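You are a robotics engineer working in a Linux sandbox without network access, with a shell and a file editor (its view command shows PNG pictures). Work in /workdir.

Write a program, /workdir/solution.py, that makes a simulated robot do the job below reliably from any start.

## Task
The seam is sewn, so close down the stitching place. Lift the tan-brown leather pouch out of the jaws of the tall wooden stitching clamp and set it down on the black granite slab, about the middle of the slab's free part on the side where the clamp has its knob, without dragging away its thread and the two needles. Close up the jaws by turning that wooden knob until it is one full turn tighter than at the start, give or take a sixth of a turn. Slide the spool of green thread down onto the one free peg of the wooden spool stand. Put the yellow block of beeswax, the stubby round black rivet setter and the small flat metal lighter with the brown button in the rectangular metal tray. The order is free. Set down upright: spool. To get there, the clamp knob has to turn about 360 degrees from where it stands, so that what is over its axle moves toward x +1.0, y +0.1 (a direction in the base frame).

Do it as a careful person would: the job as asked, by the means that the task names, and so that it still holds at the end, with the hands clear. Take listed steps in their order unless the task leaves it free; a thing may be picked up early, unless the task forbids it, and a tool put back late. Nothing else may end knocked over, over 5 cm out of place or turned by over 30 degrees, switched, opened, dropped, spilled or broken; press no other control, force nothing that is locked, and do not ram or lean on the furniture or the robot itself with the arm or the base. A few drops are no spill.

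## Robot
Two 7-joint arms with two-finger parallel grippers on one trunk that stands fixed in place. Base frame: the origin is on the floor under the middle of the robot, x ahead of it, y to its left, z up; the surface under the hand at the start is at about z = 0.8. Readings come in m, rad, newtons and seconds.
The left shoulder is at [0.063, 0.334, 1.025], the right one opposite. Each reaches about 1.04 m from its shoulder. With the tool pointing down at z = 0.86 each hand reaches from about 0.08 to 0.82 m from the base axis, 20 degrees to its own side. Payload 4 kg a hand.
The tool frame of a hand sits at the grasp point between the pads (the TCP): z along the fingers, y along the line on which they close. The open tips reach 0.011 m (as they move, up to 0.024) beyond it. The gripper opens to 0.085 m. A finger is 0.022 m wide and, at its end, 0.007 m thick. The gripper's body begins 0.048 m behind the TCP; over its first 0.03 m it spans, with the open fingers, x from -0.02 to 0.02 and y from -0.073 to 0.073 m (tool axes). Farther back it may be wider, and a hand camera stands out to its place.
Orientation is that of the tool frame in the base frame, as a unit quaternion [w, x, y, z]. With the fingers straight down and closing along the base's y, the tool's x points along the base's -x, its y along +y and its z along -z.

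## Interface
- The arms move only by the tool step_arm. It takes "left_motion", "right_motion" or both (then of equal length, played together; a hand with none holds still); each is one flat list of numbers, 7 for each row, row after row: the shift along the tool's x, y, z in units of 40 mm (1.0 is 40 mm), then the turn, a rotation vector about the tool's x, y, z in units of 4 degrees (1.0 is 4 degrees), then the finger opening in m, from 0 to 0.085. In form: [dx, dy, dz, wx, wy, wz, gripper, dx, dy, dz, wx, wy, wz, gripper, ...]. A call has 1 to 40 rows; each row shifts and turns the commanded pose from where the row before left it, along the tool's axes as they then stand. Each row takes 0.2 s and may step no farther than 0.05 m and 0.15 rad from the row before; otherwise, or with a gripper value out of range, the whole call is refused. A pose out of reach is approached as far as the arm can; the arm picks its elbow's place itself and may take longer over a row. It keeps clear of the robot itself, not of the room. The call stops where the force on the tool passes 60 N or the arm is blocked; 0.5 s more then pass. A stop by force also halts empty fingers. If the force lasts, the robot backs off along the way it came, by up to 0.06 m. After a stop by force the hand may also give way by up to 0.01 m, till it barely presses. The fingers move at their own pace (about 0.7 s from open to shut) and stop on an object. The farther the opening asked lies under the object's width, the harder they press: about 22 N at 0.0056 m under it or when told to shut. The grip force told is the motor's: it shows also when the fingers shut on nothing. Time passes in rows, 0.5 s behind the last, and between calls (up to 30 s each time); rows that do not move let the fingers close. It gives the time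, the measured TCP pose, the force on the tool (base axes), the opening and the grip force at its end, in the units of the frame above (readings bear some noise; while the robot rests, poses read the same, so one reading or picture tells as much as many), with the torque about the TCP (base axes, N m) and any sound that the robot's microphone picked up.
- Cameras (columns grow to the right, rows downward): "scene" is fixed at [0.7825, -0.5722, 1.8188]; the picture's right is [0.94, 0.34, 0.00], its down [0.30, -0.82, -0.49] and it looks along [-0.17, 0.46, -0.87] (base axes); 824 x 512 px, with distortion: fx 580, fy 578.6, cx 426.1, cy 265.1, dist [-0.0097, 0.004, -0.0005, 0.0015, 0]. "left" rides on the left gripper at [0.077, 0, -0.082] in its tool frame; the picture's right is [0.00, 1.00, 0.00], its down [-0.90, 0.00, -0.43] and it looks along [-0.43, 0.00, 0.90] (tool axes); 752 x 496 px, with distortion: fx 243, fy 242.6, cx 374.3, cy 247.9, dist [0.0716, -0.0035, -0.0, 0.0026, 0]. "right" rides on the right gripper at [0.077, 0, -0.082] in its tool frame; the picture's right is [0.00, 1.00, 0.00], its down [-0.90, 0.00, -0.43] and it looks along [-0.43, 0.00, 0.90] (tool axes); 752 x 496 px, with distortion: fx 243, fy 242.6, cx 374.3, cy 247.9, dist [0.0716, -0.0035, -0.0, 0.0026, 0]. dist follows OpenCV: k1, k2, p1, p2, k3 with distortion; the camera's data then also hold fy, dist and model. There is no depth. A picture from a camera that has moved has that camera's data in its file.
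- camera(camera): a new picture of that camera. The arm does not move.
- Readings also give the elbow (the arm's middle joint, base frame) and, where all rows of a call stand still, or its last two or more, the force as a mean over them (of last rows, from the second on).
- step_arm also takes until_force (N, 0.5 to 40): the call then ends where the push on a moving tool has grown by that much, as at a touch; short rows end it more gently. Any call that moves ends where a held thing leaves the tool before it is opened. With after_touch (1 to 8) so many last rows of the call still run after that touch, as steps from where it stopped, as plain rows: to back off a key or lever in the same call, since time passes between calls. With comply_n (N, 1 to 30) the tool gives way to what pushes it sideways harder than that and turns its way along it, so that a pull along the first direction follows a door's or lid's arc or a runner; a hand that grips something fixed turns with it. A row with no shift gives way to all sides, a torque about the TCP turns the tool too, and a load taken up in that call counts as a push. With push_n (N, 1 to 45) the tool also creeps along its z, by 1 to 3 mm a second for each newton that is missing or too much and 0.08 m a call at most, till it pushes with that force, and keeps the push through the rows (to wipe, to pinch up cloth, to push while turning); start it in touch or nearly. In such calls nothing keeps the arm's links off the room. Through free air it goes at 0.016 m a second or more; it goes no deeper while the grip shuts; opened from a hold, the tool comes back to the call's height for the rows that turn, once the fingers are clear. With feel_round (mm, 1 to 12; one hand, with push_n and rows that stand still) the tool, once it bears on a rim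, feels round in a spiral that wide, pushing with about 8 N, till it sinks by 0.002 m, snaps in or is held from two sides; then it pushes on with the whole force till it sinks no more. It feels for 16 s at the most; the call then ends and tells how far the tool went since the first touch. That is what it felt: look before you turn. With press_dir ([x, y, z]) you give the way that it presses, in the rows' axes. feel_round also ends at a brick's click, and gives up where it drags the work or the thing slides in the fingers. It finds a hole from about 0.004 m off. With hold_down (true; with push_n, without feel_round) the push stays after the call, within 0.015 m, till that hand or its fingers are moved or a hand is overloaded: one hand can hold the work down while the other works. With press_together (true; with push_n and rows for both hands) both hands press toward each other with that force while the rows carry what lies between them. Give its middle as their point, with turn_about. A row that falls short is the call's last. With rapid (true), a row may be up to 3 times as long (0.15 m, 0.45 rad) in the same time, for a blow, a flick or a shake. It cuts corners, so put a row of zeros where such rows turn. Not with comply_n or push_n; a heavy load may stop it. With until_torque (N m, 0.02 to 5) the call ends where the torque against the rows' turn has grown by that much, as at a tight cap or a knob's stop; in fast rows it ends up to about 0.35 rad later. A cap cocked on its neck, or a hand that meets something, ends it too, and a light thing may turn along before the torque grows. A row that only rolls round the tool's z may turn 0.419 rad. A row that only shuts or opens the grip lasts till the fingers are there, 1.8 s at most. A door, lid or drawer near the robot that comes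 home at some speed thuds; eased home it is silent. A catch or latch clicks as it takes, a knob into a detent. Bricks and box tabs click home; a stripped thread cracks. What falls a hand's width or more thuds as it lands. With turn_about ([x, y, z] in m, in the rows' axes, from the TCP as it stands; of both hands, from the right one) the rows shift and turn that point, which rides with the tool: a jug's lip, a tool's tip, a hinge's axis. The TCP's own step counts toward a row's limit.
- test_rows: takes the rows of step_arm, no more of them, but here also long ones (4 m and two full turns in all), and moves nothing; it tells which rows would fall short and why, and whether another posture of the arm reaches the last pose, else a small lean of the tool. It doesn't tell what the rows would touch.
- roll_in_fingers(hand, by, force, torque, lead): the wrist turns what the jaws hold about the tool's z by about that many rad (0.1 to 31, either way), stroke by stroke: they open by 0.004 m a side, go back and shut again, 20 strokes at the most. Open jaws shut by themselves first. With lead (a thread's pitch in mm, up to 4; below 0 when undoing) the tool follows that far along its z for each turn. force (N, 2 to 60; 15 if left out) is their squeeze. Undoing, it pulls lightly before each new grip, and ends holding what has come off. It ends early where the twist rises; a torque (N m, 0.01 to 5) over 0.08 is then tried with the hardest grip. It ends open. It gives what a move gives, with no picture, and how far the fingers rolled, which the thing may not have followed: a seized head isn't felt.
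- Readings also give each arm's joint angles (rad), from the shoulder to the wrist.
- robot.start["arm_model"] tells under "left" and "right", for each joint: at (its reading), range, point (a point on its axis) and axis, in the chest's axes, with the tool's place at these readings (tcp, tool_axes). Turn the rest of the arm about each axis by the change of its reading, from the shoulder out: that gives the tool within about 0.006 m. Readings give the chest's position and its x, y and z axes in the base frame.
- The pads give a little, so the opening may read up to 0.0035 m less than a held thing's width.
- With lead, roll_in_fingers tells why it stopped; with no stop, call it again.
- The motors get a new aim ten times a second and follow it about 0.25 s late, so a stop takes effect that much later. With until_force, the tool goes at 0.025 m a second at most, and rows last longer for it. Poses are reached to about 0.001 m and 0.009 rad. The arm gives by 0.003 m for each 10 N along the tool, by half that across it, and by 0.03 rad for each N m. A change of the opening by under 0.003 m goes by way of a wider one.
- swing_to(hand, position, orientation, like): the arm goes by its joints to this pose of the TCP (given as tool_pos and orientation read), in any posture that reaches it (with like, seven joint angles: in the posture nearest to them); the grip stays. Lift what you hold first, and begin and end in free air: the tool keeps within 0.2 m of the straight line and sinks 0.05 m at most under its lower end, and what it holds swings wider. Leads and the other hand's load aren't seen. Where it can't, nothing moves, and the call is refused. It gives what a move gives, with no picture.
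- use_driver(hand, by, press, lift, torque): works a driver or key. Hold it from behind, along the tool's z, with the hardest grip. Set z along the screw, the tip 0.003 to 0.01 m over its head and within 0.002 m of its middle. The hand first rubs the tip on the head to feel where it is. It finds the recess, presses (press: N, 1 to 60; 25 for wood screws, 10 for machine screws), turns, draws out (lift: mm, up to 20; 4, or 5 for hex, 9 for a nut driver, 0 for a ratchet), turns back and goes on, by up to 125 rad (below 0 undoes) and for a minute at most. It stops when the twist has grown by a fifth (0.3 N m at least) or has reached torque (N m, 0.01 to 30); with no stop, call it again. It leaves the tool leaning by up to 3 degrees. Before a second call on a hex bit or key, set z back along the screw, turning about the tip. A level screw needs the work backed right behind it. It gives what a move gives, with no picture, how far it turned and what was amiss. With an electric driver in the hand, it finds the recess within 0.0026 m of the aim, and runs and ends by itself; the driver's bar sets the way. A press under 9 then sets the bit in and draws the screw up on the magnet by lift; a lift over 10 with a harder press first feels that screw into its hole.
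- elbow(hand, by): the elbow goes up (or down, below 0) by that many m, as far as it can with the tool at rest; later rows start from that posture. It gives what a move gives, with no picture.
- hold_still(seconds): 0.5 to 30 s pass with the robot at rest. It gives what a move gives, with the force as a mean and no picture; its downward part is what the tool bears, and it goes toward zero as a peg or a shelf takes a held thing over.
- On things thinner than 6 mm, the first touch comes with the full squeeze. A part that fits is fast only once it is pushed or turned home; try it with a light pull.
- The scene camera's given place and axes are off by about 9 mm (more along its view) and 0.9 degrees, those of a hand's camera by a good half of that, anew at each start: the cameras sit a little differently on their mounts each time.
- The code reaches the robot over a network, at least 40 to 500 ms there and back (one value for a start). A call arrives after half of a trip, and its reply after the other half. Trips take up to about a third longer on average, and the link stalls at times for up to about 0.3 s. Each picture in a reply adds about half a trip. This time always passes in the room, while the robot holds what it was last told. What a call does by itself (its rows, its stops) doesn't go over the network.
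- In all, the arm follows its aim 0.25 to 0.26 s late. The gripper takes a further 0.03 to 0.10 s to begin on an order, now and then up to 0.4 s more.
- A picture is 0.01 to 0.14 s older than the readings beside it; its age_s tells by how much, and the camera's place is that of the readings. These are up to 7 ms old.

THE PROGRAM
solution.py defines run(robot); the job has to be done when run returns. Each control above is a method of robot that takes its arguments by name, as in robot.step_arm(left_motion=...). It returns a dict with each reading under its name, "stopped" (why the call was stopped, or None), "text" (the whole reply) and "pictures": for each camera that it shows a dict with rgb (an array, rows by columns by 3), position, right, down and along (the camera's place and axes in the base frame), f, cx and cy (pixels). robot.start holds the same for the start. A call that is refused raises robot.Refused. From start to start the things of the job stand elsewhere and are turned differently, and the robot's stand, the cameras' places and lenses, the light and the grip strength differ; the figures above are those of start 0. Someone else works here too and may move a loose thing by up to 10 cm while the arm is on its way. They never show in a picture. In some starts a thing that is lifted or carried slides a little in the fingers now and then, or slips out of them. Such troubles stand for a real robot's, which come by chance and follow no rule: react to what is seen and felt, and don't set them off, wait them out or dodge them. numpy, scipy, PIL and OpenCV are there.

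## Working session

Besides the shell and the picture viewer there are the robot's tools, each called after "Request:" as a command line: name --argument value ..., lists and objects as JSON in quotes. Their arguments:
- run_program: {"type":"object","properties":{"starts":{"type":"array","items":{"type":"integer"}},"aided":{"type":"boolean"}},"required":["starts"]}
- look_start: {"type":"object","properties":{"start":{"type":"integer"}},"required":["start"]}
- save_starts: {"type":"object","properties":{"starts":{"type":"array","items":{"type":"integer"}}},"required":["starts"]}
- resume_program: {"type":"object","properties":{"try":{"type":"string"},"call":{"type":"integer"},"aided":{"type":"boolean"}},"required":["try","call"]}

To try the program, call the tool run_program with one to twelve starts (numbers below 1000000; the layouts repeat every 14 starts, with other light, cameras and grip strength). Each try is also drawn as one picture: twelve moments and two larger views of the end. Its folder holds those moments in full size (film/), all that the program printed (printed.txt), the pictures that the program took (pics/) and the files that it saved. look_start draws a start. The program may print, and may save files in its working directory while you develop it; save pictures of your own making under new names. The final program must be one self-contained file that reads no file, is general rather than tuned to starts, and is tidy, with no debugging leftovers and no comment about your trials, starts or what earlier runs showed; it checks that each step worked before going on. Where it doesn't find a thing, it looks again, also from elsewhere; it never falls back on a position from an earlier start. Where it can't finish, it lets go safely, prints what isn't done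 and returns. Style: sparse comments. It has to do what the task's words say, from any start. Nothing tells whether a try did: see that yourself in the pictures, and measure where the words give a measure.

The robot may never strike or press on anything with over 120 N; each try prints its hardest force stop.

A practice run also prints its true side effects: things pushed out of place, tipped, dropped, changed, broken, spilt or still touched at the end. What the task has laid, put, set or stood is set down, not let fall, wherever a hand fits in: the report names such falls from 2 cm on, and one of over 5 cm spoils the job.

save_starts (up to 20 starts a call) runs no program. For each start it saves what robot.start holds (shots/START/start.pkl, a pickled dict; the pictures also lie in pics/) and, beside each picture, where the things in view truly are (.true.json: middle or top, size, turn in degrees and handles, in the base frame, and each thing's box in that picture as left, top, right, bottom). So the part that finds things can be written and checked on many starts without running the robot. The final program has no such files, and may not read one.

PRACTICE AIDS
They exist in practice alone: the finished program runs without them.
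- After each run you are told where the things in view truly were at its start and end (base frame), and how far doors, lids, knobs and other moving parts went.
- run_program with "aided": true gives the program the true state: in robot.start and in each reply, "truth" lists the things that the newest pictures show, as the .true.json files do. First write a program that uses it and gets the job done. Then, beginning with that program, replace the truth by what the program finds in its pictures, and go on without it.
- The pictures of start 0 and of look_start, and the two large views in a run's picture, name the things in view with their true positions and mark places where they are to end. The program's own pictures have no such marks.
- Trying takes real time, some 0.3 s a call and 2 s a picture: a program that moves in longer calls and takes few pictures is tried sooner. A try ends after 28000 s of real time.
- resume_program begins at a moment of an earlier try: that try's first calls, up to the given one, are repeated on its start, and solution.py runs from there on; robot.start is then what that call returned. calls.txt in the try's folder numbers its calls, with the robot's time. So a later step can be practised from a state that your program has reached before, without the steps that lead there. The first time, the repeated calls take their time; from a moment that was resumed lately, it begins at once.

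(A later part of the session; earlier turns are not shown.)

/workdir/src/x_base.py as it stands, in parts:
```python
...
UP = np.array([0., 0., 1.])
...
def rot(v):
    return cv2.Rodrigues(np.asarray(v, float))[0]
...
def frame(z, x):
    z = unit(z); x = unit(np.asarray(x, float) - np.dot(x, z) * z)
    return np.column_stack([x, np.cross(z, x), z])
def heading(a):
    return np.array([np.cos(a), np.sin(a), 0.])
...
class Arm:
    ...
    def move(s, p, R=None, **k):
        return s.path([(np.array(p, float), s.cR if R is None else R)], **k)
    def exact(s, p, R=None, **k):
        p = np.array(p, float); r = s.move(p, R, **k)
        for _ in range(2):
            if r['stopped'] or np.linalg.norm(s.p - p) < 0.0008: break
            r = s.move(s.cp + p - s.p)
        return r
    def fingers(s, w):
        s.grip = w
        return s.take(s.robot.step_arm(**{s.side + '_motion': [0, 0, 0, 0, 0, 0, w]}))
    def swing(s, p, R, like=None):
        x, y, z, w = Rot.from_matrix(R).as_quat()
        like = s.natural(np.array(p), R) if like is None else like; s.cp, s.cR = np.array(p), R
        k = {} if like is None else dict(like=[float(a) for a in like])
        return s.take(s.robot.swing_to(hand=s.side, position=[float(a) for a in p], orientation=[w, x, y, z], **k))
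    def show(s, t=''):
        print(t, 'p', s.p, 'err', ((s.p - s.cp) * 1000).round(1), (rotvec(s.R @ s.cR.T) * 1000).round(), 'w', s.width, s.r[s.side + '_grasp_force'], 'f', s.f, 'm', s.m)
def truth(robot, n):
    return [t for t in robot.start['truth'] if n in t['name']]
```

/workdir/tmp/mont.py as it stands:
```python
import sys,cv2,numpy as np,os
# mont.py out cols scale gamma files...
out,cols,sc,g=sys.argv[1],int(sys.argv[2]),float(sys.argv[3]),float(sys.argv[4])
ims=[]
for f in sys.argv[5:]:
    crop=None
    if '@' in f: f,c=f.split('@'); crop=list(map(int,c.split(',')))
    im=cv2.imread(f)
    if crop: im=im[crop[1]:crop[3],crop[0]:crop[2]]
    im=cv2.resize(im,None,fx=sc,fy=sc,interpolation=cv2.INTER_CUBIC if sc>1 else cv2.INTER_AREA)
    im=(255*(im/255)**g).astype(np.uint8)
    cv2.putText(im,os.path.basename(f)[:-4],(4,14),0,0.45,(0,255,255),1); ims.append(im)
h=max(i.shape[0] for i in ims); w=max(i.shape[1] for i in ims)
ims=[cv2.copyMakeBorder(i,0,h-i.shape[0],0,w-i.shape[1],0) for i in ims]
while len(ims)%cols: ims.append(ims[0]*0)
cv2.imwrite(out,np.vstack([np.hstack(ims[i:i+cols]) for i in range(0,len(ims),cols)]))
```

View /workdir/tmp/a.png

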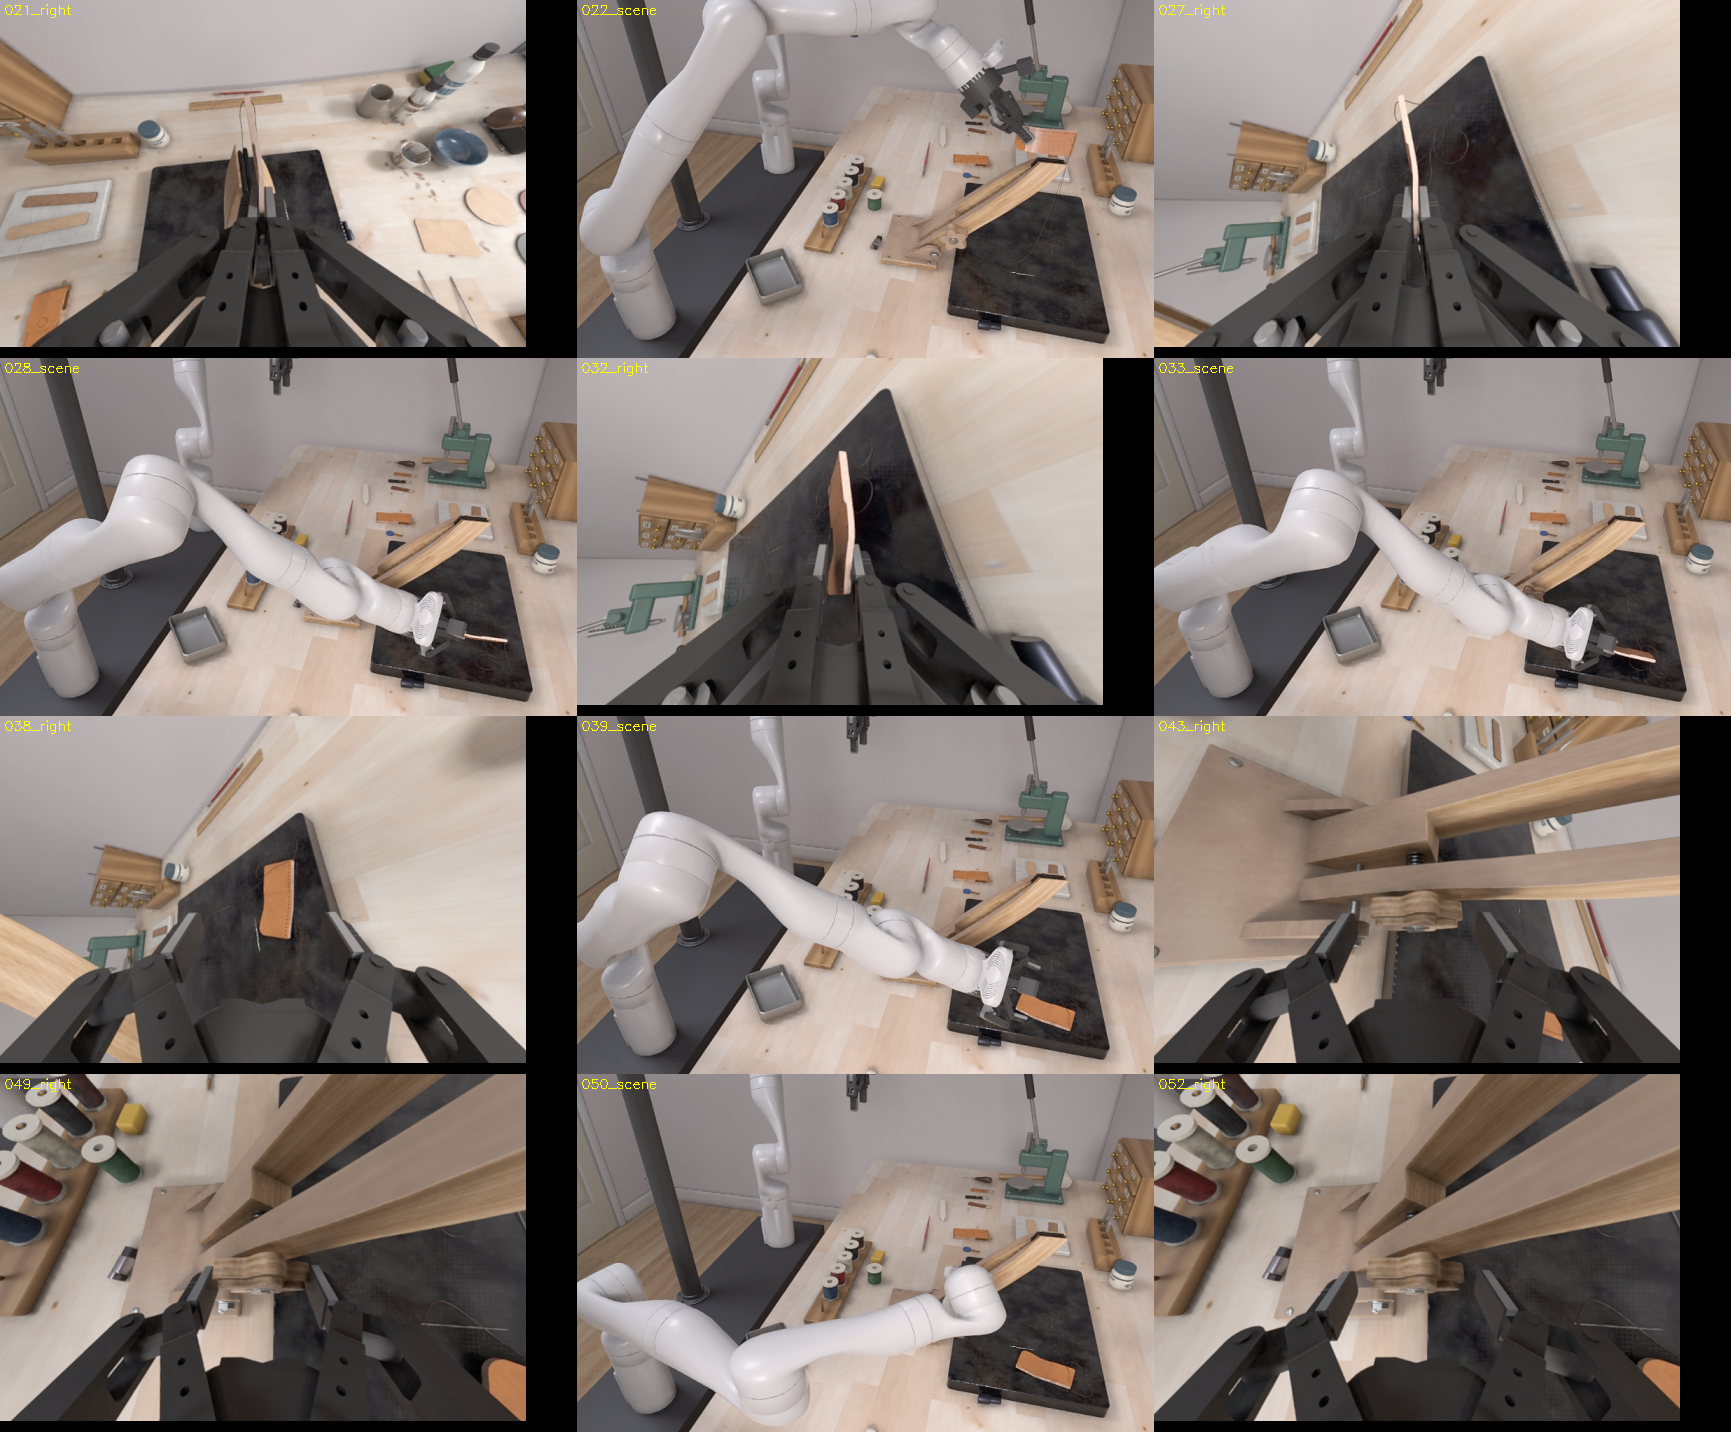

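```bash
cd /workdir; cat > src/e3.py <<'E'
def run(robot):
    ex = heading(np.radians(3.4)); ey = np.cross(UP, ex)
    K = np.array(truth(robot, 'knob')[0]['centre']); S = np.array(truth(robot, 'setter')[0]['centre'])
    peg = np.array(truth(robot, 'sixth')[0]['top']); sp = [np.array(t['centre']) for t in truth(robot, 'thread spool') if t['centre'][2] < 0.83][0]
    a = Arm(robot, 'right'); l = Arm(robot, 'left')
    Rd = frame(-UP, [1, 0, 0])
    l.swing([0.4, 0.4, 1.15], Rd)
    a.swing([0.5, -0.25, 1.1], Rd)
    # setter
    R = frame([0.45, 0, -1], [1, 0, 0]); R = rot(UP * np.radians(2)) @ rot([np.radians(8), 0, 0]) @ R
    u = heading(np.radians(3)); v = np.cross(UP, u)
    tip = S + u * 0.022 - v * 0.0065; tip[2] = 0.8075
    a.grip = 0.028
    a.move(tip - R[:, 2] * 0.024 + UP * 0.06, R); a.exact(tip - R[:, 2] * 0.024 + UP * 0.03); robot.camera(camera='right')
    a.move(tip - R[:, 2] * 0.024, step=0.002, until_force=3); a.show('setter'); print(a.p + R[:, 2] * 0.024, a.q); robot.camera(camera='right')
    a.fingers(0); a.show('grip'); a.move(a.cp - v * 0.035 + UP * 0.002, step=0.005); robot.camera(camera='right'); a.move(a.cp - UP * 0.002); a.fingers(0.03); a.move(a.cp + UP * 0.06); robot.camera(camera='right')
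    # knob
    psi = np.radians(18); lag = rot(ey * np.radians(-30))
    R0 = frame(lag @ (ey * np.cos(psi) - UP * np.sin(psi)), UP)
    def pose(al, back=0):
        Q = rot(ey * np.radians(al)); R = Q @ R0
        return K + ey * (0.002 - back) - R[:, 2] * 0.017, R
    a.move(a.cp + UP * 0.1); a.grip = 0.08
    p, R = pose(-5, 0.09); a.move(p + UP * 0.05, R); a.move(p, R); robot.camera(camera='right')
    for k in range(4):
        a.move(*pose(-5, 0.03)); a.exact(*pose(-5), step=0.005, until_force=4); a.show('knob'); print(a.q)
        if k == 0: robot.camera(camera='right')
        a.fingers(0.045); a.show('grip')
        for al in (15, 35):
            a.move(*pose(al), turn=0.06); a.show('turn')
        if k == 0: robot.camera(camera='scene')
        a.fingers(0.08); a.move(*pose(35, 0.03)); a.move(*pose(-5, 0.03)); r = robot.camera(camera='right'); print([t['now'] for t in r['truth'] if 'knob' in t['name']])
    a.move(*pose(0, 0.1)); a.move(a.cp + UP * 0.15); a.move([0.4, -0.45, 1.15], Rd)
    # spool
    l.move(sp + UP * 0.12 - [0.04, 0, 0]); robot.camera(camera='left')
    l.move(sp + UP * 0.06); l.exact(sp + UP * 0.01, step=0.01); l.fingers(0.02); l.show('spool'); robot.camera(camera='left')
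    l.move(l.cp + UP * 0.09); l.move(peg + UP * 0.11 - [0.04, 0, 0]); robot.camera(camera='left'); print(l.q)
    l.exact(peg + UP * 0.088); robot.camera(camera='left')
    l.move(peg + UP * 0.028, step=0.003, until_force=4); l.show('on'); robot.camera(camera='left')
    l.fingers(0.06); l.move(l.cp + UP * 0.08); robot.camera(camera='left')
E
cat src/x_base.py src/e3.py > solution.py
```

```text
(no output)
```

Request:
run_program --starts '[0]' --aided true

```text
start 0: the program ran to its end; ended at 148 s after 87 calls; force stops 0; side effects: none; picture: runs/005_start0/film.png
truly, at the start (base frame, m): unstitched key pouch middle [0.905, -0.003, 1.06], turned -87.0 degrees; granite slab east end top [0.96, -0.125, 0.83], turned -90.0 degrees; clamp knob middle [0.76, -0.047, 0.88], turned to 0.0 degrees (shut -660.0, open 1800.0); thread spool middle [0.544, 0.35, 0.823], turned 22.0 degrees; sixth spool peg top [0.45, -0.05, 0.814], turned -90.0 degrees; beeswax block middle [0.649, 0.224, 0.809], turned -83.0 degrees; scrap tray top [0.549, -0.376, 0.804], turned -88.0 degrees; rivet setter middle [0.855, -0.213, 0.81], turned -85.0 degrees; scrap tray middle [0.549, -0.376, 0.815], turned -88.0 degrees; mini lighter middle [0.637, -0.244, 0.806], turned 100.0 degrees; thread spool middle [0.45, 0.07, 0.837], turned -30.0 degrees; thread spool middle [0.45, 0.13, 0.837], turned -50.0 degrees; thread spool middle [0.45, 0.01, 0.837], turned -10.0 degrees; thread spool middle [0.45, 0.19, 0.837], turned -70.0 degrees; spool stand middle [0.45, 0.1, 0.831], turned -90.0 degrees; thread spool middle [0.45, 0.25, 0.837], turned -90.0 degrees
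truly, at the end (base frame, m): unstitched key pouch middle [0.906, -0.003, 1.06], turned -87.0 degrees; granite slab east end top [0.96, -0.125, 0.83], turned -90.0 degrees; clamp knob middle [0.76, -0.047, 0.88], turned to -41.6 degrees (shut -660.0, open 1800.0); thread spool middle [0.448, -0.052, 0.837], turned 22.0 degrees; sixth spool peg top [0.45, -0.05, 0.814], turned -90.0 degrees; beeswax block middle [0.649, 0.224, 0.809], turned -83.0 degrees; scrap tray top [0.549, -0.376, 0.804], turned -88.0 degrees; rivet setter middle [0.855, -0.213, 0.81], turned -85.0 degrees; scrap tray middle [0.549, -0.376, 0.815], turned -88.0 degrees; mini lighter middle [0.637, -0.244, 0.806], turned 100.0 degrees; thread spool middle [0.45, 0.013, 0.837], turned -13.0 degrees; thread spool middle [0.45, 0.07, 0.837], turned -30.0 degrees; spool stand middle [0.45, 0.1, 0.831], turned -90.0 degrees; thread spool middle [0.45, 0.13, 0.837], turned -50.0 degrees; thread spool middle [0.45, 0.19, 0.837], turned -70.0 degrees; lighter button middle [0.621, -0.254, 0.806], slid to -0.0 (shut 0.0, open 0.003)
truly, parts that move: clamp knob turns from -660 (shut) to 1800 (open) degrees: 0 at the start, -41.6 to 0.1 on the way, -41.6 at the end; lighter button slides from 0 (shut) to 3 (open) mm: -0 at the start, -0 to -0 on the way, -0 at the end; moving jaw slides from -6 (shut) to 15 (open) mm: 0 at the start, -0.3 to 0 on the way, -0.2 at the end
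-4.  1.  6.] w 0.0801 0.1 f [-0.7 -0.4 -0.8] m [-0.01 -0.02  0.01]
[-0.349  1.491 -1.03   0.862 -0.344  0.988  1.906]
grip p [ 0.7577 -0.0613  0.8842] err [-1.2  0.1 -1. ] [-4. -0.  8.] w 0.0682 21.5 f [ 1.1 -0.3  1. ] m [-0.03  0.08  0.66]
turn p [ 0.7593 -0.0611  0.8856] err [-0.2  0.1  0.5] [ -4. -14.   8.] w 0.0682 21.5 f [2.8 0.4 2.7] m [-0.07 -0.52  0.14]
turn p [ 0.7615 -0.0623  0.8847] err [ 0.2 -1.2 -0.5] [-6. -8.  8.] w 0.067 21.6 f [ 5.7  1.3 -1. ] m [ 0.09 -0.28  0.19]
[-18.0]
knob p [ 0.7575 -0.0613  0.8843] err [-1.6 -0.3 -1.2] [-7. -0.  3.] w 0.0797 0.0 f [-0.6  0.2 -0.3] m [ 0.02  0.01 -0.02]
[-0.346  1.48  -1.007  0.871 -0.37   0.984  1.916]
grip p [ 0.7586 -0.0622  0.8845] err [-0.5 -1.2 -1. ] [-7. -0.  3.] w 0.0667 21.7 f [ 1.7 -2.5  1.1] m [-0.03  0.    0.18]
turn p [ 0.7597 -0.0621  0.8856] err [ 0.2 -0.9  0.5] [ -8. -24.   8.] w 0.0675 22.0 f [ 3.6 -0.9  1. ] m [-0.09 -0.77  0.16]
turn p [ 0.7602 -0.0612  0.884 ] err [-1.1 -0.1 -1.2] [ -1. -18.  10.] w 0.0684 21.8 f [1.4 0.8 0.3] m [ 0.03 -0.46  0.14]
[-29.0]
knob p [ 0.7583 -0.0616  0.8842] err [-0.6  0.1 -1.3] [-3.  4.  5.] w 0.0796 0.2 f [0.5 0.1 0.5] m [-0.02  0.   -0.01]
[-0.34   1.478 -0.988  0.859 -0.394  1.     1.925]
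grip p [ 0.7593 -0.0621  0.8847] err [ 0.4 -0.4 -0.8] [-1.  2.  5.] w 0.0677 21.4 f [3.  0.1 0.2] m [ 0.04 -0.1  -0.13]
turn p [ 0.7598 -0.0621  0.8852] err [ 0.3 -0.9  0.1] [ -4. -26.   7.] w 0.0673 21.6 f [ 4.1 -1.1  1.6] m [-0.01 -0.82  0.3 ]
turn p [ 0.7598 -0.0614  0.8835] err [-1.5 -0.3 -1.7] [-4. -1.  8.] w 0.0684 22.4 f [-4.7 -2.6  1.4] m [-0.14 -0.06 -0.05]
[-33.5]
knob p [ 0.7565 -0.0608  0.8839] err [-1.2  0.5 -2.2] [-0. -2.  1.] w 0.0806 0.0 f [ 0.3  0.1 -0.2] m [-0.03  0.01 -0.02]
[-0.346  1.47  -0.974  0.885 -0.421  0.981  1.95 ]
grip p [ 0.759  -0.0623  0.8845] err [ 1.3 -1.  -1.6] [-1. -3. -2.] w 0.0674 21.9 f [ 4.7 -0.2 -0.2] m [ 0.03 -0.1  -0.36]
turn p [ 0.7597 -0.0627  0.8838] err [ 0.2 -1.5 -1.3] [ -4. -17.   2.] w 0.0668 22.0 f [ 1.2 -1.5  0.8] m [-0.11 -0.31 -0.41]
turn p [ 0.7598 -0.0611  0.8829] err [-1.5  0.  -2.3] [-2. -9.  6.] w 0.068 22.1 f [-3.1 -2.5  1.9] m [ 0.03 -0.25  0.18]
[-41.6]
spool p [0.544  0.35   0.8327] err [-0.4 -1.4  0.7] [-2.  2. -4.] w 0.0377 21.5 f [ 0.6 -0.6  0.9] m [0.03 0.01 0.01]
[ 0.805  0.593 -0.038  1.436  0.024  1.114 -0.845]
STOP stopped in row 20 (left hand): the force on the tool changed by as muc
on p [ 0.4485 -0.052   0.8468] err [0. 0. 0.] [0. 0. 0.] w 0.0377 21.8 f [-0.2  0.5  0.4] m [0.02 0.02 0.04]
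```

```bash
cd /workdir; R=runs/005_start0; head -5 $R/printed.txt | cut -c1-170; F=($(ls $R/pics/*.png | tail -n +4)); echo ${#F[@]}; python3 tmp/mont.py tmp/a.png 3 1 0.7 $(for i in 0 1 3 4 5 6 11 13 14; do echo ${F[$i]}@126,60,626,420; done)
```

```text
STOP stopped in row 10 (right hand): the force on the tool changed by as mu
setter p [ 0.8677 -0.2219  0.8459] err [0. 0. 0.] [0. 0. 0.] w 0.028 0.0 f [ 0.3 -0.8  0. ] m [ 0.   -0.02  0.01]
[ 0.8774 -0.2185  0.8242] [ 0.094  1.129  0.009  0.698 -0.148  0.885 -0.019]
grip p [ 0.8674 -0.221   0.8458] err [-0.3  0.9 -0.1] [0. 0. 0.] w 0.0001 17.9 f [0.  0.  0.6] m [0.03 0.02 0.02]
knob p [ 0.7577 -0.061   0.8841] err [-1.2  0.4 -1.1] [-4.  1.  6.] w 0.0801 0.1 f [-0.7 -0.4 -0.8] m [-0.01 -0.02  0.01]
17
```

View /workdir/tmp/a.png

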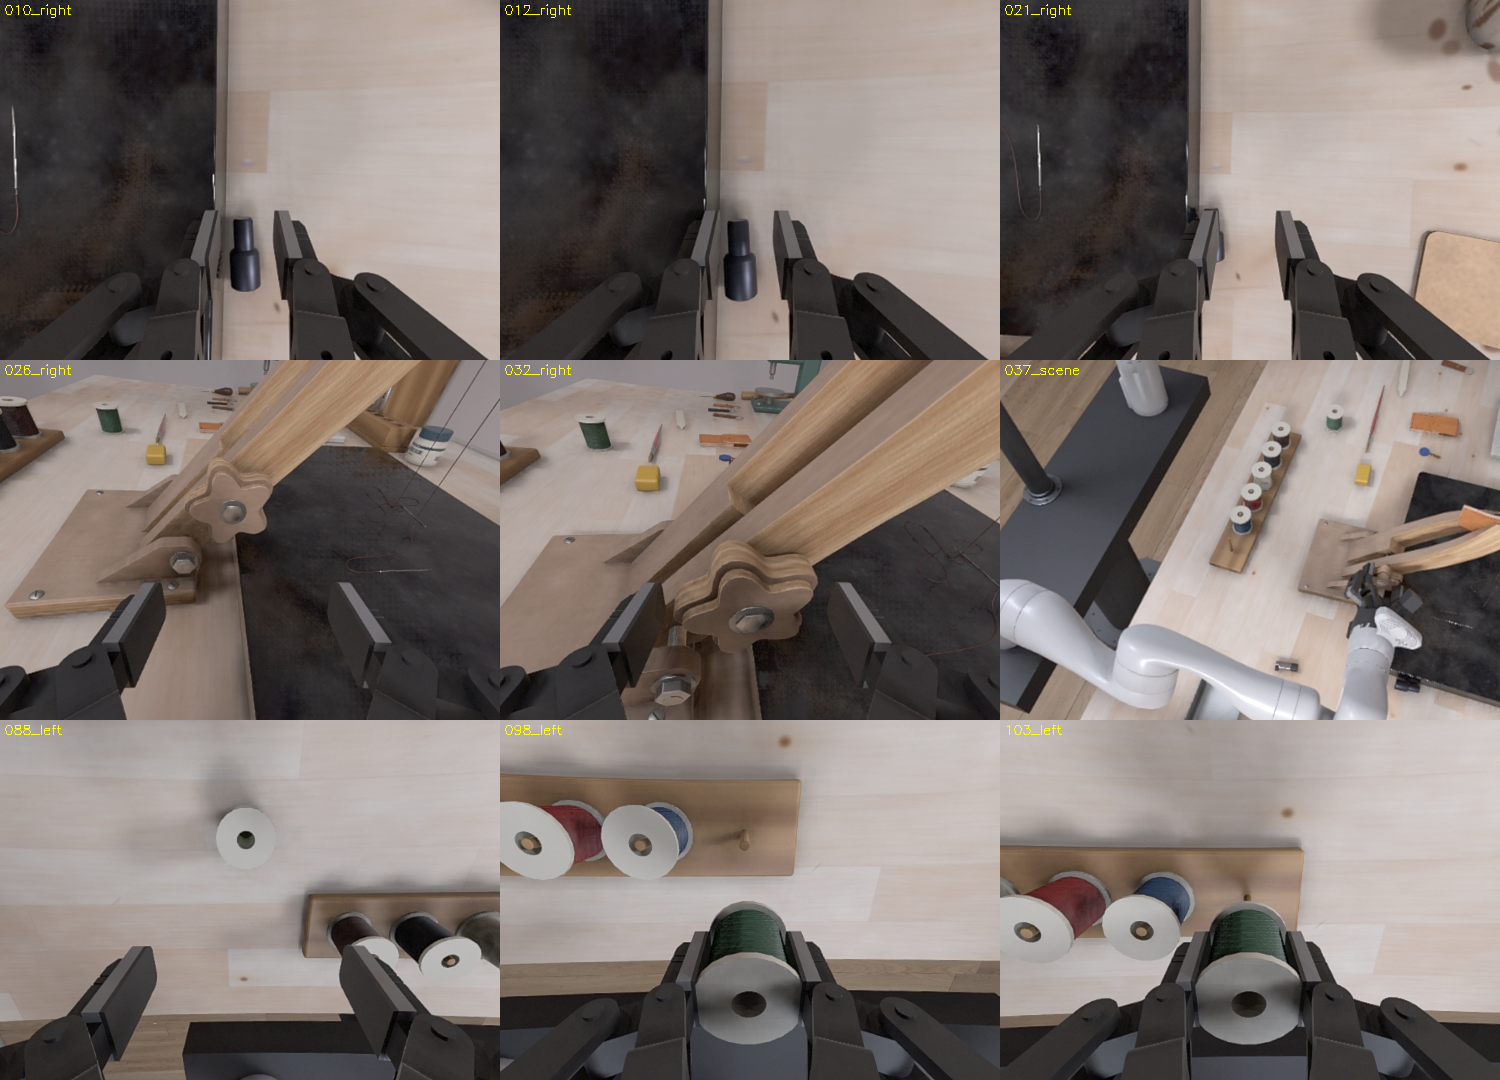

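```bash
cd /workdir; cat > src/10_geom.py <<'E'
"""Close down a leather stitching place with a two-armed robot."""
import cv2
import numpy as np
from scipy.optimize import least_squares, minimize
from scipy.spatial.transform import Rotation

UP = np.array([0.0, 0.0, 1.0])
DEG = np.pi / 180
OPEN = 0.085


class Trouble(Exception):
    """A step did not work out; it may be tried again."""


def unit(v):
    v = np.asarray(v, float)
    return v / np.linalg.norm(v)


def rot(v):
    return cv2.Rodrigues(np.asarray(v, float))[0]


def rotvec(R):
    return Rotation.from_matrix(R).as_rotvec()


def heading(angle):
    return np.array([np.cos(angle), np.sin(angle), 0.0])


def bearing(v):
    return np.arctan2(v[1], v[0])


def wrap(angle, period=2 * np.pi):
    return (angle + period / 2) % period - period / 2


def at_height(p, z):
    return np.array([p[0], p[1], z], float)


def apart(p, q):
    return np.hypot(p[0] - q[0], p[1] - q[1])


def frame(z, x):
    z = unit(z)
    x = unit(np.asarray(x, float) - np.dot(x, z) * z)
    return np.column_stack([x, np.cross(z, x), z])


def downward(yaw, tilt=0.0):
    """Tool pointing down, its camera on the side of yaw and its tips tilted that way."""
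    return frame(heading(yaw) * np.sin(tilt) - UP * np.cos(tilt), heading(yaw))


E
cat > src/20_arm.py <<'E'
def tip_reach(opening):
    """How far the finger tips stand beyond the TCP."""
    return np.interp(opening, [0, 0.025, 0.045, 0.065, OPEN], [0.024, 0.0238, 0.022, 0.018, 0.011])


class Arm:
    def __init__(self, robot, side):
        self.robot, self.side = robot, side
        self.sign = 1 if side == "left" else -1
        model = robot.start["arm_model"][side]
        points = np.array(model["point"])
        self.shoulder = points[1] + robot.start["chest position"]
        self.upper, self.fore, self.hand = (
            np.linalg.norm(a - b) for a, b in ((points[1], points[3]), (points[3], points[5]), (points[5], model["tcp"])))
        self.turn_sign = np.sign(model["axis"][0][2])
        self.mount = np.zeros(6)
        self.read(robot.start)
        self.aim = self.p, self.R
        self.grip = OPEN

    def read(self, reply):
        key = self.side + "_"
        w, x, y, z = reply[key + "orientation"]
        self.p, self.R = np.array(reply[key + "tool_pos"]), Rotation.from_quat([x, y, z, w]).as_matrix()
        self.force, self.moment = np.array(reply[key + "force"]), np.array(reply[key + "moment"])
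        self.width, self.squeeze = reply[key + "width"], reply[key + "grasp_force"]
        self.elbow, self.joints = np.array(reply[key + "elbow"]), np.array(reply[key + "joint angles"])
        return reply["stopped"]

    def posture(self, p, R):
        """Wrist and highest elbow for a tool pose, or None where it is out of reach."""
        wrist = p - R[:, 2] * self.hand
        d = np.linalg.norm(wrist - self.shoulder)
        if not 0.28 < d < self.upper + self.fore - 0.012 or apart(wrist, self.shoulder) < 0.13:
            return None
        line = (wrist - self.shoulder) / d
        along = (d * d + self.upper ** 2 - self.fore ** 2) / (2 * d)
        elbow = self.shoulder + line * along + unit(UP - line * line[2]) * np.sqrt(self.upper ** 2 - along ** 2)
        return (wrist, elbow) if unit(wrist - elbow) @ R[:, 2] > np.cos(1.98) else None

    def roll(self, p, R):
        """About the angle of the last joint: zero with the camera on the side away from the shoulder."""
        out = heading(bearing(p - R[:, 2] * self.hand - self.shoulder))
        across = np.cross(out, UP)
        return np.arctan2(R[:, 1] @ out + R[:, 1] @ UP * (R[:, 2] @ out), R[:, 1] @ across)

    def path(self, poses, step=0.04, turn=0.12, rest=0, **options):
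        """Straight lines through the poses; tells why the arm stopped, if it did."""
        rows = []
        p0, R0 = self.aim
        for p, R in poses:
            w = rotvec(R0.T @ R)
            n = int(np.ceil(max(1, np.linalg.norm(p - p0) / step, np.linalg.norm(w) / turn)))
            for i in range(n):
                shift = (R0 @ rot(w * i / n)).T @ (p - p0) / n
                rows.append(np.r_[shift / 0.04, w / n / (4 * DEG), self.grip])
            p0, R0 = p, R
        rows += [np.r_[np.zeros(6), self.grip]] * rest
        self.aim = p0, R0
        for i in range(0, len(rows), 40):
            motion = {self.side + "_motion": np.ravel(rows[i:i + 40]).tolist()}
            stopped = self.read(self.robot.step_arm(**motion, **options))
            if stopped:
                self.aim = self.p, self.R
                return stopped
        return None

    def move(self, p, R=None, **options):
        return self.path([(np.array(p, float), self.aim[1] if R is None else R)], **options)

    def shift(self, by, **options):
        return self.move(self.aim[0] + by, **options)

    def trim(self, p, R, within=0.0008):
        """Take out what is left between the measured pose and this one."""
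        for _ in range(3):
            off, askew = p - self.p, rotvec(R @ self.R.T)
            if np.linalg.norm(off) > 0.02 or np.linalg.norm(askew) > 0.1:
                raise Trouble(f"the {self.side} hand did not get to its place")
            if np.linalg.norm(askew) < 0.012:
                if np.linalg.norm(off) < within:
                    return
                askew = np.zeros(3)
            self.move(self.aim[0] + off, rot(askew) @ self.aim[1], rest=1)

    def fingers(self, opening):
        self.grip = float(np.clip(opening, 0, OPEN))
        return self.path([self.aim])

    def home(self):
        """Swing to the side, into a posture with the elbow up and the joints far from their ends."""
        yaw = self.sign * 25 * DEG
        p, R = at_height(self.shoulder + heading(yaw) * 0.34, 1.18), downward(yaw)
        if np.linalg.norm(self.p - p) > 0.01 or abs(self.joints[2]) > 0.5 or abs(self.joints[6]) > 0.5:
            like = [float(yaw * self.turn_sign), 0.1, 0, 1.4, 0, 1.65, 0]
            x, y, z, w = Rotation.from_matrix(R).as_quat().tolist()
            self.read(self.robot.swing_to(hand=self.side, position=p.tolist(), orientation=[w, x, y, z], like=like))
            self.aim = self.p, self.R

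    def look(self):
        return View(self.robot.camera(camera=self.side)["pictures"][self.side], self.mount, self.width)


E
cat > src/30_view.py <<'E'
class View:
    """A picture of a hand camera with its geometry."""

    def __init__(self, picture, mount, opening):
        self.rgb = np.ascontiguousarray(picture["rgb"], np.uint8)
        u, _, vt = np.linalg.svd(np.column_stack([picture["right"], picture["down"], picture["along"]]))
        self.given = np.array(picture["position"], float), u @ vt
        f = picture["f"]
        self.K = np.array([[f, 0, picture["cx"]], [0, picture.get("fy", f), picture["cy"]], [0, 0, 1]], float)
        self.dist = np.array(picture.get("dist", np.zeros(5)), float)
        self.opening = opening
        self.remount(mount)

    def remount(self, mount):
        p, R = self.given
        self.p, self.R = p + R @ mount[:3], R @ rot(mount[3:])

    def project(self, points):
        c = (np.asarray(points, float) - self.p) @ self.R
        z = np.maximum(c[..., 2], 1e-3)
        x, y = np.clip(c[..., 0] / z, -2, 2), np.clip(c[..., 1] / z, -2, 2)
        r = x * x + y * y
        k1, k2, p1, p2, k3 = self.dist
        g = 1 + r * (k1 + r * (k2 + r * k3))
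        u = x * g + 2 * p1 * x * y + p2 * (r + 2 * x * x)
        v = y * g + 2 * p2 * x * y + p1 * (r + 2 * y * y)
        return np.stack([self.K[0, 0] * u + self.K[0, 2], self.K[1, 1] * v + self.K[1, 2]], -1)

    def directions(self, pixels):
        pixels = np.asarray(pixels, float).reshape(-1, 1, 2)
        n = cv2.undistortPointsIter(pixels, self.K, self.dist, None, None, (3, 30, 1e-6)).reshape(-1, 2)
        d = np.c_[n, np.ones(len(n))]
        return d / np.linalg.norm(d, axis=1)[:, None]

    def hit(self, pixels, z):
        d = self.directions(pixels) @ self.R.T
        return self.p + d * ((z - self.p[2]) / d[:, 2:])


E
cat > src/e4.py <<'E'
SURVEY = [(0.30, 0.12, 1.22, 0, 25), (0.26, 0.10, 1.14, 55, 8), (0.38, -0.06, 1.13, -10, 42), (0.34, -0.20, 1.16, -70, 12), (0.36, -0.22, 1.24, -15, 25)]
def run(robot):
    T = {t['name']: t for t in robot.start['truth'] if 'centre' in t and not (t['name'] == 'thread spool' and t['centre'][2] > 0.83)}
    peg = np.array([t['top'] for t in robot.start['truth'] if 'sixth' in t['name']][0])
    L, Rr = Arm(robot, 'left'), Arm(robot, 'right')
    import pickle
    out = {'truth': T, 'peg': peg}
    def shot(a, name):
        r = robot.camera(camera=a.side); out[name] = (a.side, r['pictures'][a.side], a.width, a.p, a.R)
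        print(name, a.joints.round(2), round(a.roll(a.p, a.R), 2), ((a.p - a.aim[0]) * 1000).round(1))
    L.home(); Rr.home()
    ex = heading(3.4 * DEG); ey = np.cross(UP, ex)
    K = np.array(T['clamp knob']['centre']); P = np.array(T['unstitched key pouch']['centre'])
    def go(a, p, R, z=1.0):
        a.path([(at_height(a.aim[0], max(z, a.aim[0][2])), a.aim[1]), (at_height(p, max(z, p[2])), R), (np.array(p), R)], rest=3)
    for a in (L, Rr):
        for i, (x, y, z, yaw, tilt) in enumerate(SURVEY):
            a.move(at_height(a.shoulder + [x, y * a.sign, 0], z), downward(yaw * DEG * a.sign, tilt * DEG), rest=3); shot(a, f'{a.side}{i}')
        for n in (['beeswax block', 'thread spool'] if a is L else ['mini lighter', 'scrap tray']):
            c = np.array(T[n]['centre']); h = bearing(c - a.shoulder)
            yaw = T[n]['yaw'] * DEG + (np.pi / 2 if n != 'beeswax block' else 0); yaw = h + wrap(yaw - h, np.pi)
            R = downward(yaw, 10 * DEG)
            go(a, c + UP * (0.12 if n == 'scrap tray' else 0.085), R); shot(a, n.split()[1])
        if a is L:
            for i, yaw in enumerate((-60, 10)):
                R = downward(yaw * DEG, 10 * DEG); go(a, peg + UP * 0.11 + heading(yaw * DEG) * (0.0 if i else 0.01), R, 0.93); shot(a, f'peg{i}')
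        if (a is L) == (P[1] > 0.1):
            d = heading(-6 * DEG) * np.cos(42 * DEG) - UP * np.sin(42 * DEG); G = P - 0.042 * ex + 0.014 * UP
            go(a, P - ex * 0.13 - ey * 0.07 + UP * 0.05, frame(ex + ey * 0.45 - UP * 0.45, UP), 1.13); shot(a, 'pouch0')
            go(a, G - d * 0.055, frame(d, UP), 1.12); shot(a, 'pouch1')
            a.shift(-ex * 0.1)
        if a is Rr:
            S = np.array(T['rivet setter']['centre'])
            go(a, S + [0, -0.008, 0.08], downward(2 * DEG, 27 * DEG)); shot(a, 'setter')
            R = frame(ey - UP * 0.5 + ex * 0.3, UP); go(a, K - R[:, 2] * 0.13, R, 0.97); shot(a, 'knob0')
            R = frame(ey - UP * 0.3 + ex * 0.15, UP); a.move(K - R[:, 2] * 0.07 - UP * 0.005, R, rest=3); shot(a, 'knob1')
            a.shift(-ey * 0.06)
        a.move(at_height(a.aim[0], 1.15)); a.home()
    pickle.dump(out, open('data.pkl', 'wb'))
E
cat src/10_geom.py src/20_arm.py src/30_view.py src/e4.py > solution.py
```

```text
(no output)
```

Request:
run_program --starts '[0,4]' --aided true

```text
start 0: the program ran to its end; ended at 120 s after 50 calls; force stops 0; side effects: none; picture: runs/006_start0/film.png
truly, at the start (base frame, m): unstitched key pouch middle [0.905, -0.003, 1.06], turned -87.0 degrees; granite slab east end top [0.96, -0.125, 0.83], turned -90.0 degrees; clamp knob middle [0.76, -0.047, 0.88], turned to 0.0 degrees (shut -660.0, open 1800.0); thread spool middle [0.544, 0.35, 0.823], turned 22.0 degrees; sixth spool peg top [0.45, -0.05, 0.814], turned -90.0 degrees; beeswax block middle [0.649, 0.224, 0.809], turned -83.0 degrees; scrap tray top [0.549, -0.376, 0.804], turned -88.0 degrees; rivet setter middle [0.855, -0.213, 0.81], turned -85.0 degrees; scrap tray middle [0.549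, -0.376, 0.815], turned -88.0 degrees; mini lighter middle [0.637, -0.244, 0.806], turned 100.0 degrees; thread spool middle [0.45, 0.07, 0.837], turned -30.0 degrees; thread spool middle [0.45, 0.13, 0.837], turned -50.0 degrees; thread spool middle [0.45, 0.01, 0.837], turned -10.0 degrees; thread spool middle [0.45, 0.19, 0.837], turned -70.0 degrees; spool stand middle [0.45, 0.1, 0.831], turned -90.0 degrees; thread spool middle [0.45, 0.25, 0.837], turned -90.0 degrees
truly, at the end (base frame, m): unstitched key pouch middle [0.905, -0.003, 1.06], turned -87.0 degrees; granite slab east end top [0.96, -0.125, 0.83], turned -90.0 degrees; clamp knob middle [0.76, -0.047, 0.88], turned to 0.0 degrees (shut -660.0, open 1800.0); thread spool middle [0.544, 0.35, 0.823], turned 22.0 degrees; sixth spool peg top [0.45, -0.05, 0.814], turned -90.0 degrees; beeswax block middle [0.649, 0.224, 0.809], turned -83.0 degrees; scrap tray top [0.549, -0.376, 0.804], turned -88.0 degrees; rivet setter middle [0.855, -0.213, 0.81], turned -85.0 degrees; scrap tray middle [0.549, -0.376, 0.815], turned -88.0 degrees; mini lighter middle [0.637, -0.244, 0.806], turned 100.0 degrees; thread spool middle [0.45, 0.25, 0.837], turned -90.0 degrees
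truly, parts that move: clamp knob turns from -660 (shut) to 1800 (open) degrees: 0 at the start, 0 to 0 on the way, 0 at the end; lighter button slides from 0 (shut) to 3 (open) mm: -0 at the start, -0 to -0 on the way, -0 at the end; moving jaw slides from -6 (shut) to 15 (open) mm: 0 at the start, 0 to 0 on the way, 0 at the end
left0 [-0.45 -0.23  0.12  1.59 -0.21  1.42  0.57] -0.62 [-0.1 -0.2  0.5]
left1 [-0.59 -0.16 -0.25  1.7   0.05  1.48 -0.62] 0.7 [0.5 0.  0.5]
left2 [-0.14 -0.3  -0.16  2.08 -0.24  0.65  0.28] -0.03 [ 0.8 -0.6  0. ]
left3 [ 0.18  0.09 -0.24  1.42 -0.13  1.49  0.8 ] -0.81 [ 0.8 -0.2  0.4]
left4 [ 0.31 -0.   -0.33  1.33  0.16  1.41 -0.38] 0.41 [1.4 0.  0.3]
block [-0.05  0.8  -0.28  1.19  0.04  1.12  1.29] -1.35 [-0.1  0.8  1.1]
spool [-0.32  0.54 -0.26  1.64 -0.05  0.93  1.32] -1.33 [-0.3 -0.1  0.5]
peg0 [ 0.62  0.58 -0.21  1.49  0.09  0.91  0.21] -0.28 [ 1.4 -0.2  0. ]
peg1 [ 0.98  0.6   0.2   1.45  0.04  1.01 -1.01] 1.04 [ 1.1  0.8 -0.2]
right0 [-0.42 -0.23  0.12  1.59 -0.19  1.41  0.54] 0.61 [ 0.8 -0.8  0.1]
right1 [-0.56 -0.15 -0.23  1.7   0.05  1.48 -0.64] -0.69 [ 0.1 -0.4 -0.6]
right2 [-0.13 -0.3  -0.18  2.08 -0.22  0.64  0.25] 0.04 [ 0.8  0.  -1.1]
right3 [ 0.19  0.1  -0.24  1.41 -0.13  1.48  0.8 ] 0.81 [ 0.9 -0.9 -1.1]
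right4 [ 0.33  0.   -0.32  1.33  0.17  1.4  -0.39] -0.41 [ 0.7 -0.7 -1.9]
lighter [ 0.06  0.67 -0.13  1.44  0.1   0.86 -0.04] 0.03 [-0.9 -2.3 -1.9]
tray [-0.2   0.43 -0.12  1.71  0.04  0.83  0.1 ] 0.14 [ 0.9 -0.4 -1.9]
pouch0 [-0.1   0.59 -0.55  1.57 -0.09 -0.12  0.4 ] 0.23 [ 0.1 -0.6 -1.4]
pouch1 [ 0.78  0.93  0.76  0.61 -0.18  0.99 -0.57] -0.69 [ 0.3 -1.  -3. ]
setter [ 0.3   1.04  0.41  0.81 -0.38  0.88  0.04] -0.13 [ 0.5 -0.8 -2.7]
knob0 [-0.44  1.11 -0.62  1.14 -0.7   1.    1.89] 1.5 [ 0.7 -1.3 -1.8]
knob1 [-0.33  1.37 -0.66  0.82 -0.68  1.2   1.94] 1.6 [-0.7 -1.1 -3.1]

start 4: the program ran to its end; ended at 114 s after 50 calls; force stops 0; side effects: none; picture: runs/006_start4/film.png
truly, at the start (base frame, m): unstitched key pouch middle [0.756, 0.347, 1.06], turned -87.0 degrees; granite slab east end top [0.81, 0.225, 0.83], turned -90.0 degrees; clamp knob middle [0.61, 0.303, 0.88], turned to 0.0 degrees (shut -660.0, open 1800.0); thread spool middle [0.32, 0.691, 0.823], turned -21.0 degrees; sixth spool peg top [0.3, 0.3, 0.814], turned -90.0 degrees; beeswax block middle [0.422, 0.645, 0.809], turned -143.0 degrees; scrap tray top [0.237, -0.06, 0.804], turned 5.0 degrees; rivet setter middle [0.705, 0.137, 0.81], turned -85.0 degrees; scrap tray middle [0.237, -0.06, 0.815], turned 5.0 degrees; mini lighter middle [0.383, 0.291, 0.806], turned 104.0 degrees; thread spool middle [0.3, 0.42, 0.837], turned -30.0 degrees; thread spool middle [0.3, 0.48, 0.837], turned -50.0 degrees; thread spool middle [0.3, 0.36, 0.837], turned -10.0 degrees; thread spool middle [0.3, 0.54, 0.837], turned -70.0 degrees; spool stand middle [0.3, 0.45, 0.831], turned -90.0 degrees; wool dauber middle [0.552, 0.006, 0.807], turned 120.0 degrees
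truly, at the end (base frame, m): unstitched key pouch middle [0.756, 0.347, 1.06], turned -87.0 degrees; granite slab east end top [0.81, 0.225, 0.83], turned -90.0 degrees; clamp knob middle [0.61, 0.303, 0.88], turned to 0.0 degrees (shut -660.0, open 1800.0); thread spool middle [0.32, 0.691, 0.823], turned -21.0 degrees; sixth spool peg top [0.3, 0.3, 0.814], turned -90.0 degrees; scrap tray top [0.237, -0.06, 0.804], turned 5.0 degrees; rivet setter middle [0.705, 0.137, 0.81], turned -85.0 degrees; scrap tray middle [0.237, -0.06, 0.815], turned 5.0 degrees; mini lighter middle [0.383, 0.291, 0.806], turned 104.0 degrees; thread spool middle [0.3, 0.48, 0.837], turned -50.0 degrees; thread spool middle [0.3, 0.42, 0.837], turned -30.0 degrees; thread spool middle [0.3, 0.54, 0.837], turned -70.0 degrees; thread spool middle [0.3, 0.36, 0.837], turned -10.0 degrees; thread spool middle [0.3, 0.6, 0.837], turned -90.0 degrees; spool stand middle [0.3, 0.45, 0.831], turned -90.0 degrees; hard felt block middle [0.53, -0.49, 0.809], turned -70.0 degrees
truly, parts that move: clamp knob turns from -660 (shut) to 1800 (open) degrees: 0 at the start, 0 to 0 on the way, 0 at the end; moving jaw slides from -6 (shut) to 15 (open) mm: 0 at the start, 0 to 0 on the way, 0 at the end; lighter button slides from 0 (shut) to 3 (open) mm: -0 at the start, -0 to -0 on the way, -0 at the end
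left0 [-0.45 -0.24  0.13  1.6  -0.2   1.42  0.58] -0.61 [-0.2 -0.3 -0.2]
left1 [-0.6  -0.17 -0.24  1.71  0.04  1.48 -0.59] 0.69 [-0.3  0.4 -0.1]
left2 [-0.11 -0.32 -0.13  2.1  -0.22  0.65  0.28] -0.05 [-0.8  0.7 -0.4]
left3 [ 0.22  0.08 -0.21  1.44 -0.13  1.48  0.81] -0.81 [-1.5  0.7 -1.4]
left4 [ 0.33 -0.02 -0.32  1.35  0.15  1.4  -0.37] 0.4 [-2.  -0.4 -1.5]
block [-0.46  0.47  0.39  1.82 -0.29  0.72  0.35] -0.07 [-0.4  1.6  1.2]
spool [-0.5   0.4   0.55  1.91 -0.26  0.72 -0.02] 0.3 [0.3 2.  0.8]
peg0 [-0.08 -0.02 -0.04  2.35 -0.22  0.74  1.25] -1.06 [-1.3  1.4 -0.5]
peg1 [-0.15 -0.09 -0.32  2.41  0.05  0.66 -0.37] 0.39 [-1.4  1.5 -1. ]
pouch0 [ 0.11  0.37 -0.57  1.94  1.67  1.12 -2.14] 1.03 [ 0.1  0.4 -1.4]
pouch1 [-0.97  0.54 -1.32  1.7   1.03  0.58 -0.64] -0.21 [-0.8 -0.7 -0.6]
right0 [-0.46 -0.23  0.12  1.59 -0.21  1.42  0.56] 0.61 [-0.7  0.   0.6]
right1 [-0.59 -0.16 -0.24  1.7   0.04  1.48 -0.61] -0.69 [ 0.4 -0.4  0.6]
right2 [-0.14 -0.3  -0.17  2.08 -0.23  0.65  0.27] 0.03 [ 0.  -0.2 -0.6]
right3 [ 0.18  0.1  -0.24  1.42 -0.13  1.49  0.8 ] 0.81 [-0.  -0.1  0.4]
right4 [ 0.31 -0.   -0.34  1.33  0.16  1.4  -0.38] -0.41 [ 0.7  0.2 -0.1]
lighter [ 1.03  1.04 -0.4   0.72  0.5   1.34 -1.07] -0.91 [ 1.3 -0.8  0.2]
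tray [-0.13  0.28 -1.18  2.15  0.23  0.76  0.48] 0.76 [-0.1 -1.3  0.7]
setter [ 0.64  1.1  -0.31  0.68  0.66  1.09 -0.93] -0.71 [-1.1 -0.9 -0.5]
knob0 [-0.09  1.23 -1.2   1.56  1.18  0.1   0.02] 0.84 [ 0.2 -1.   0. ]
knob1 [-0.03  1.76 -1.72  1.29  1.24  0.45  0.59] 0.99 [-0.3  0.1 -0.2]
```

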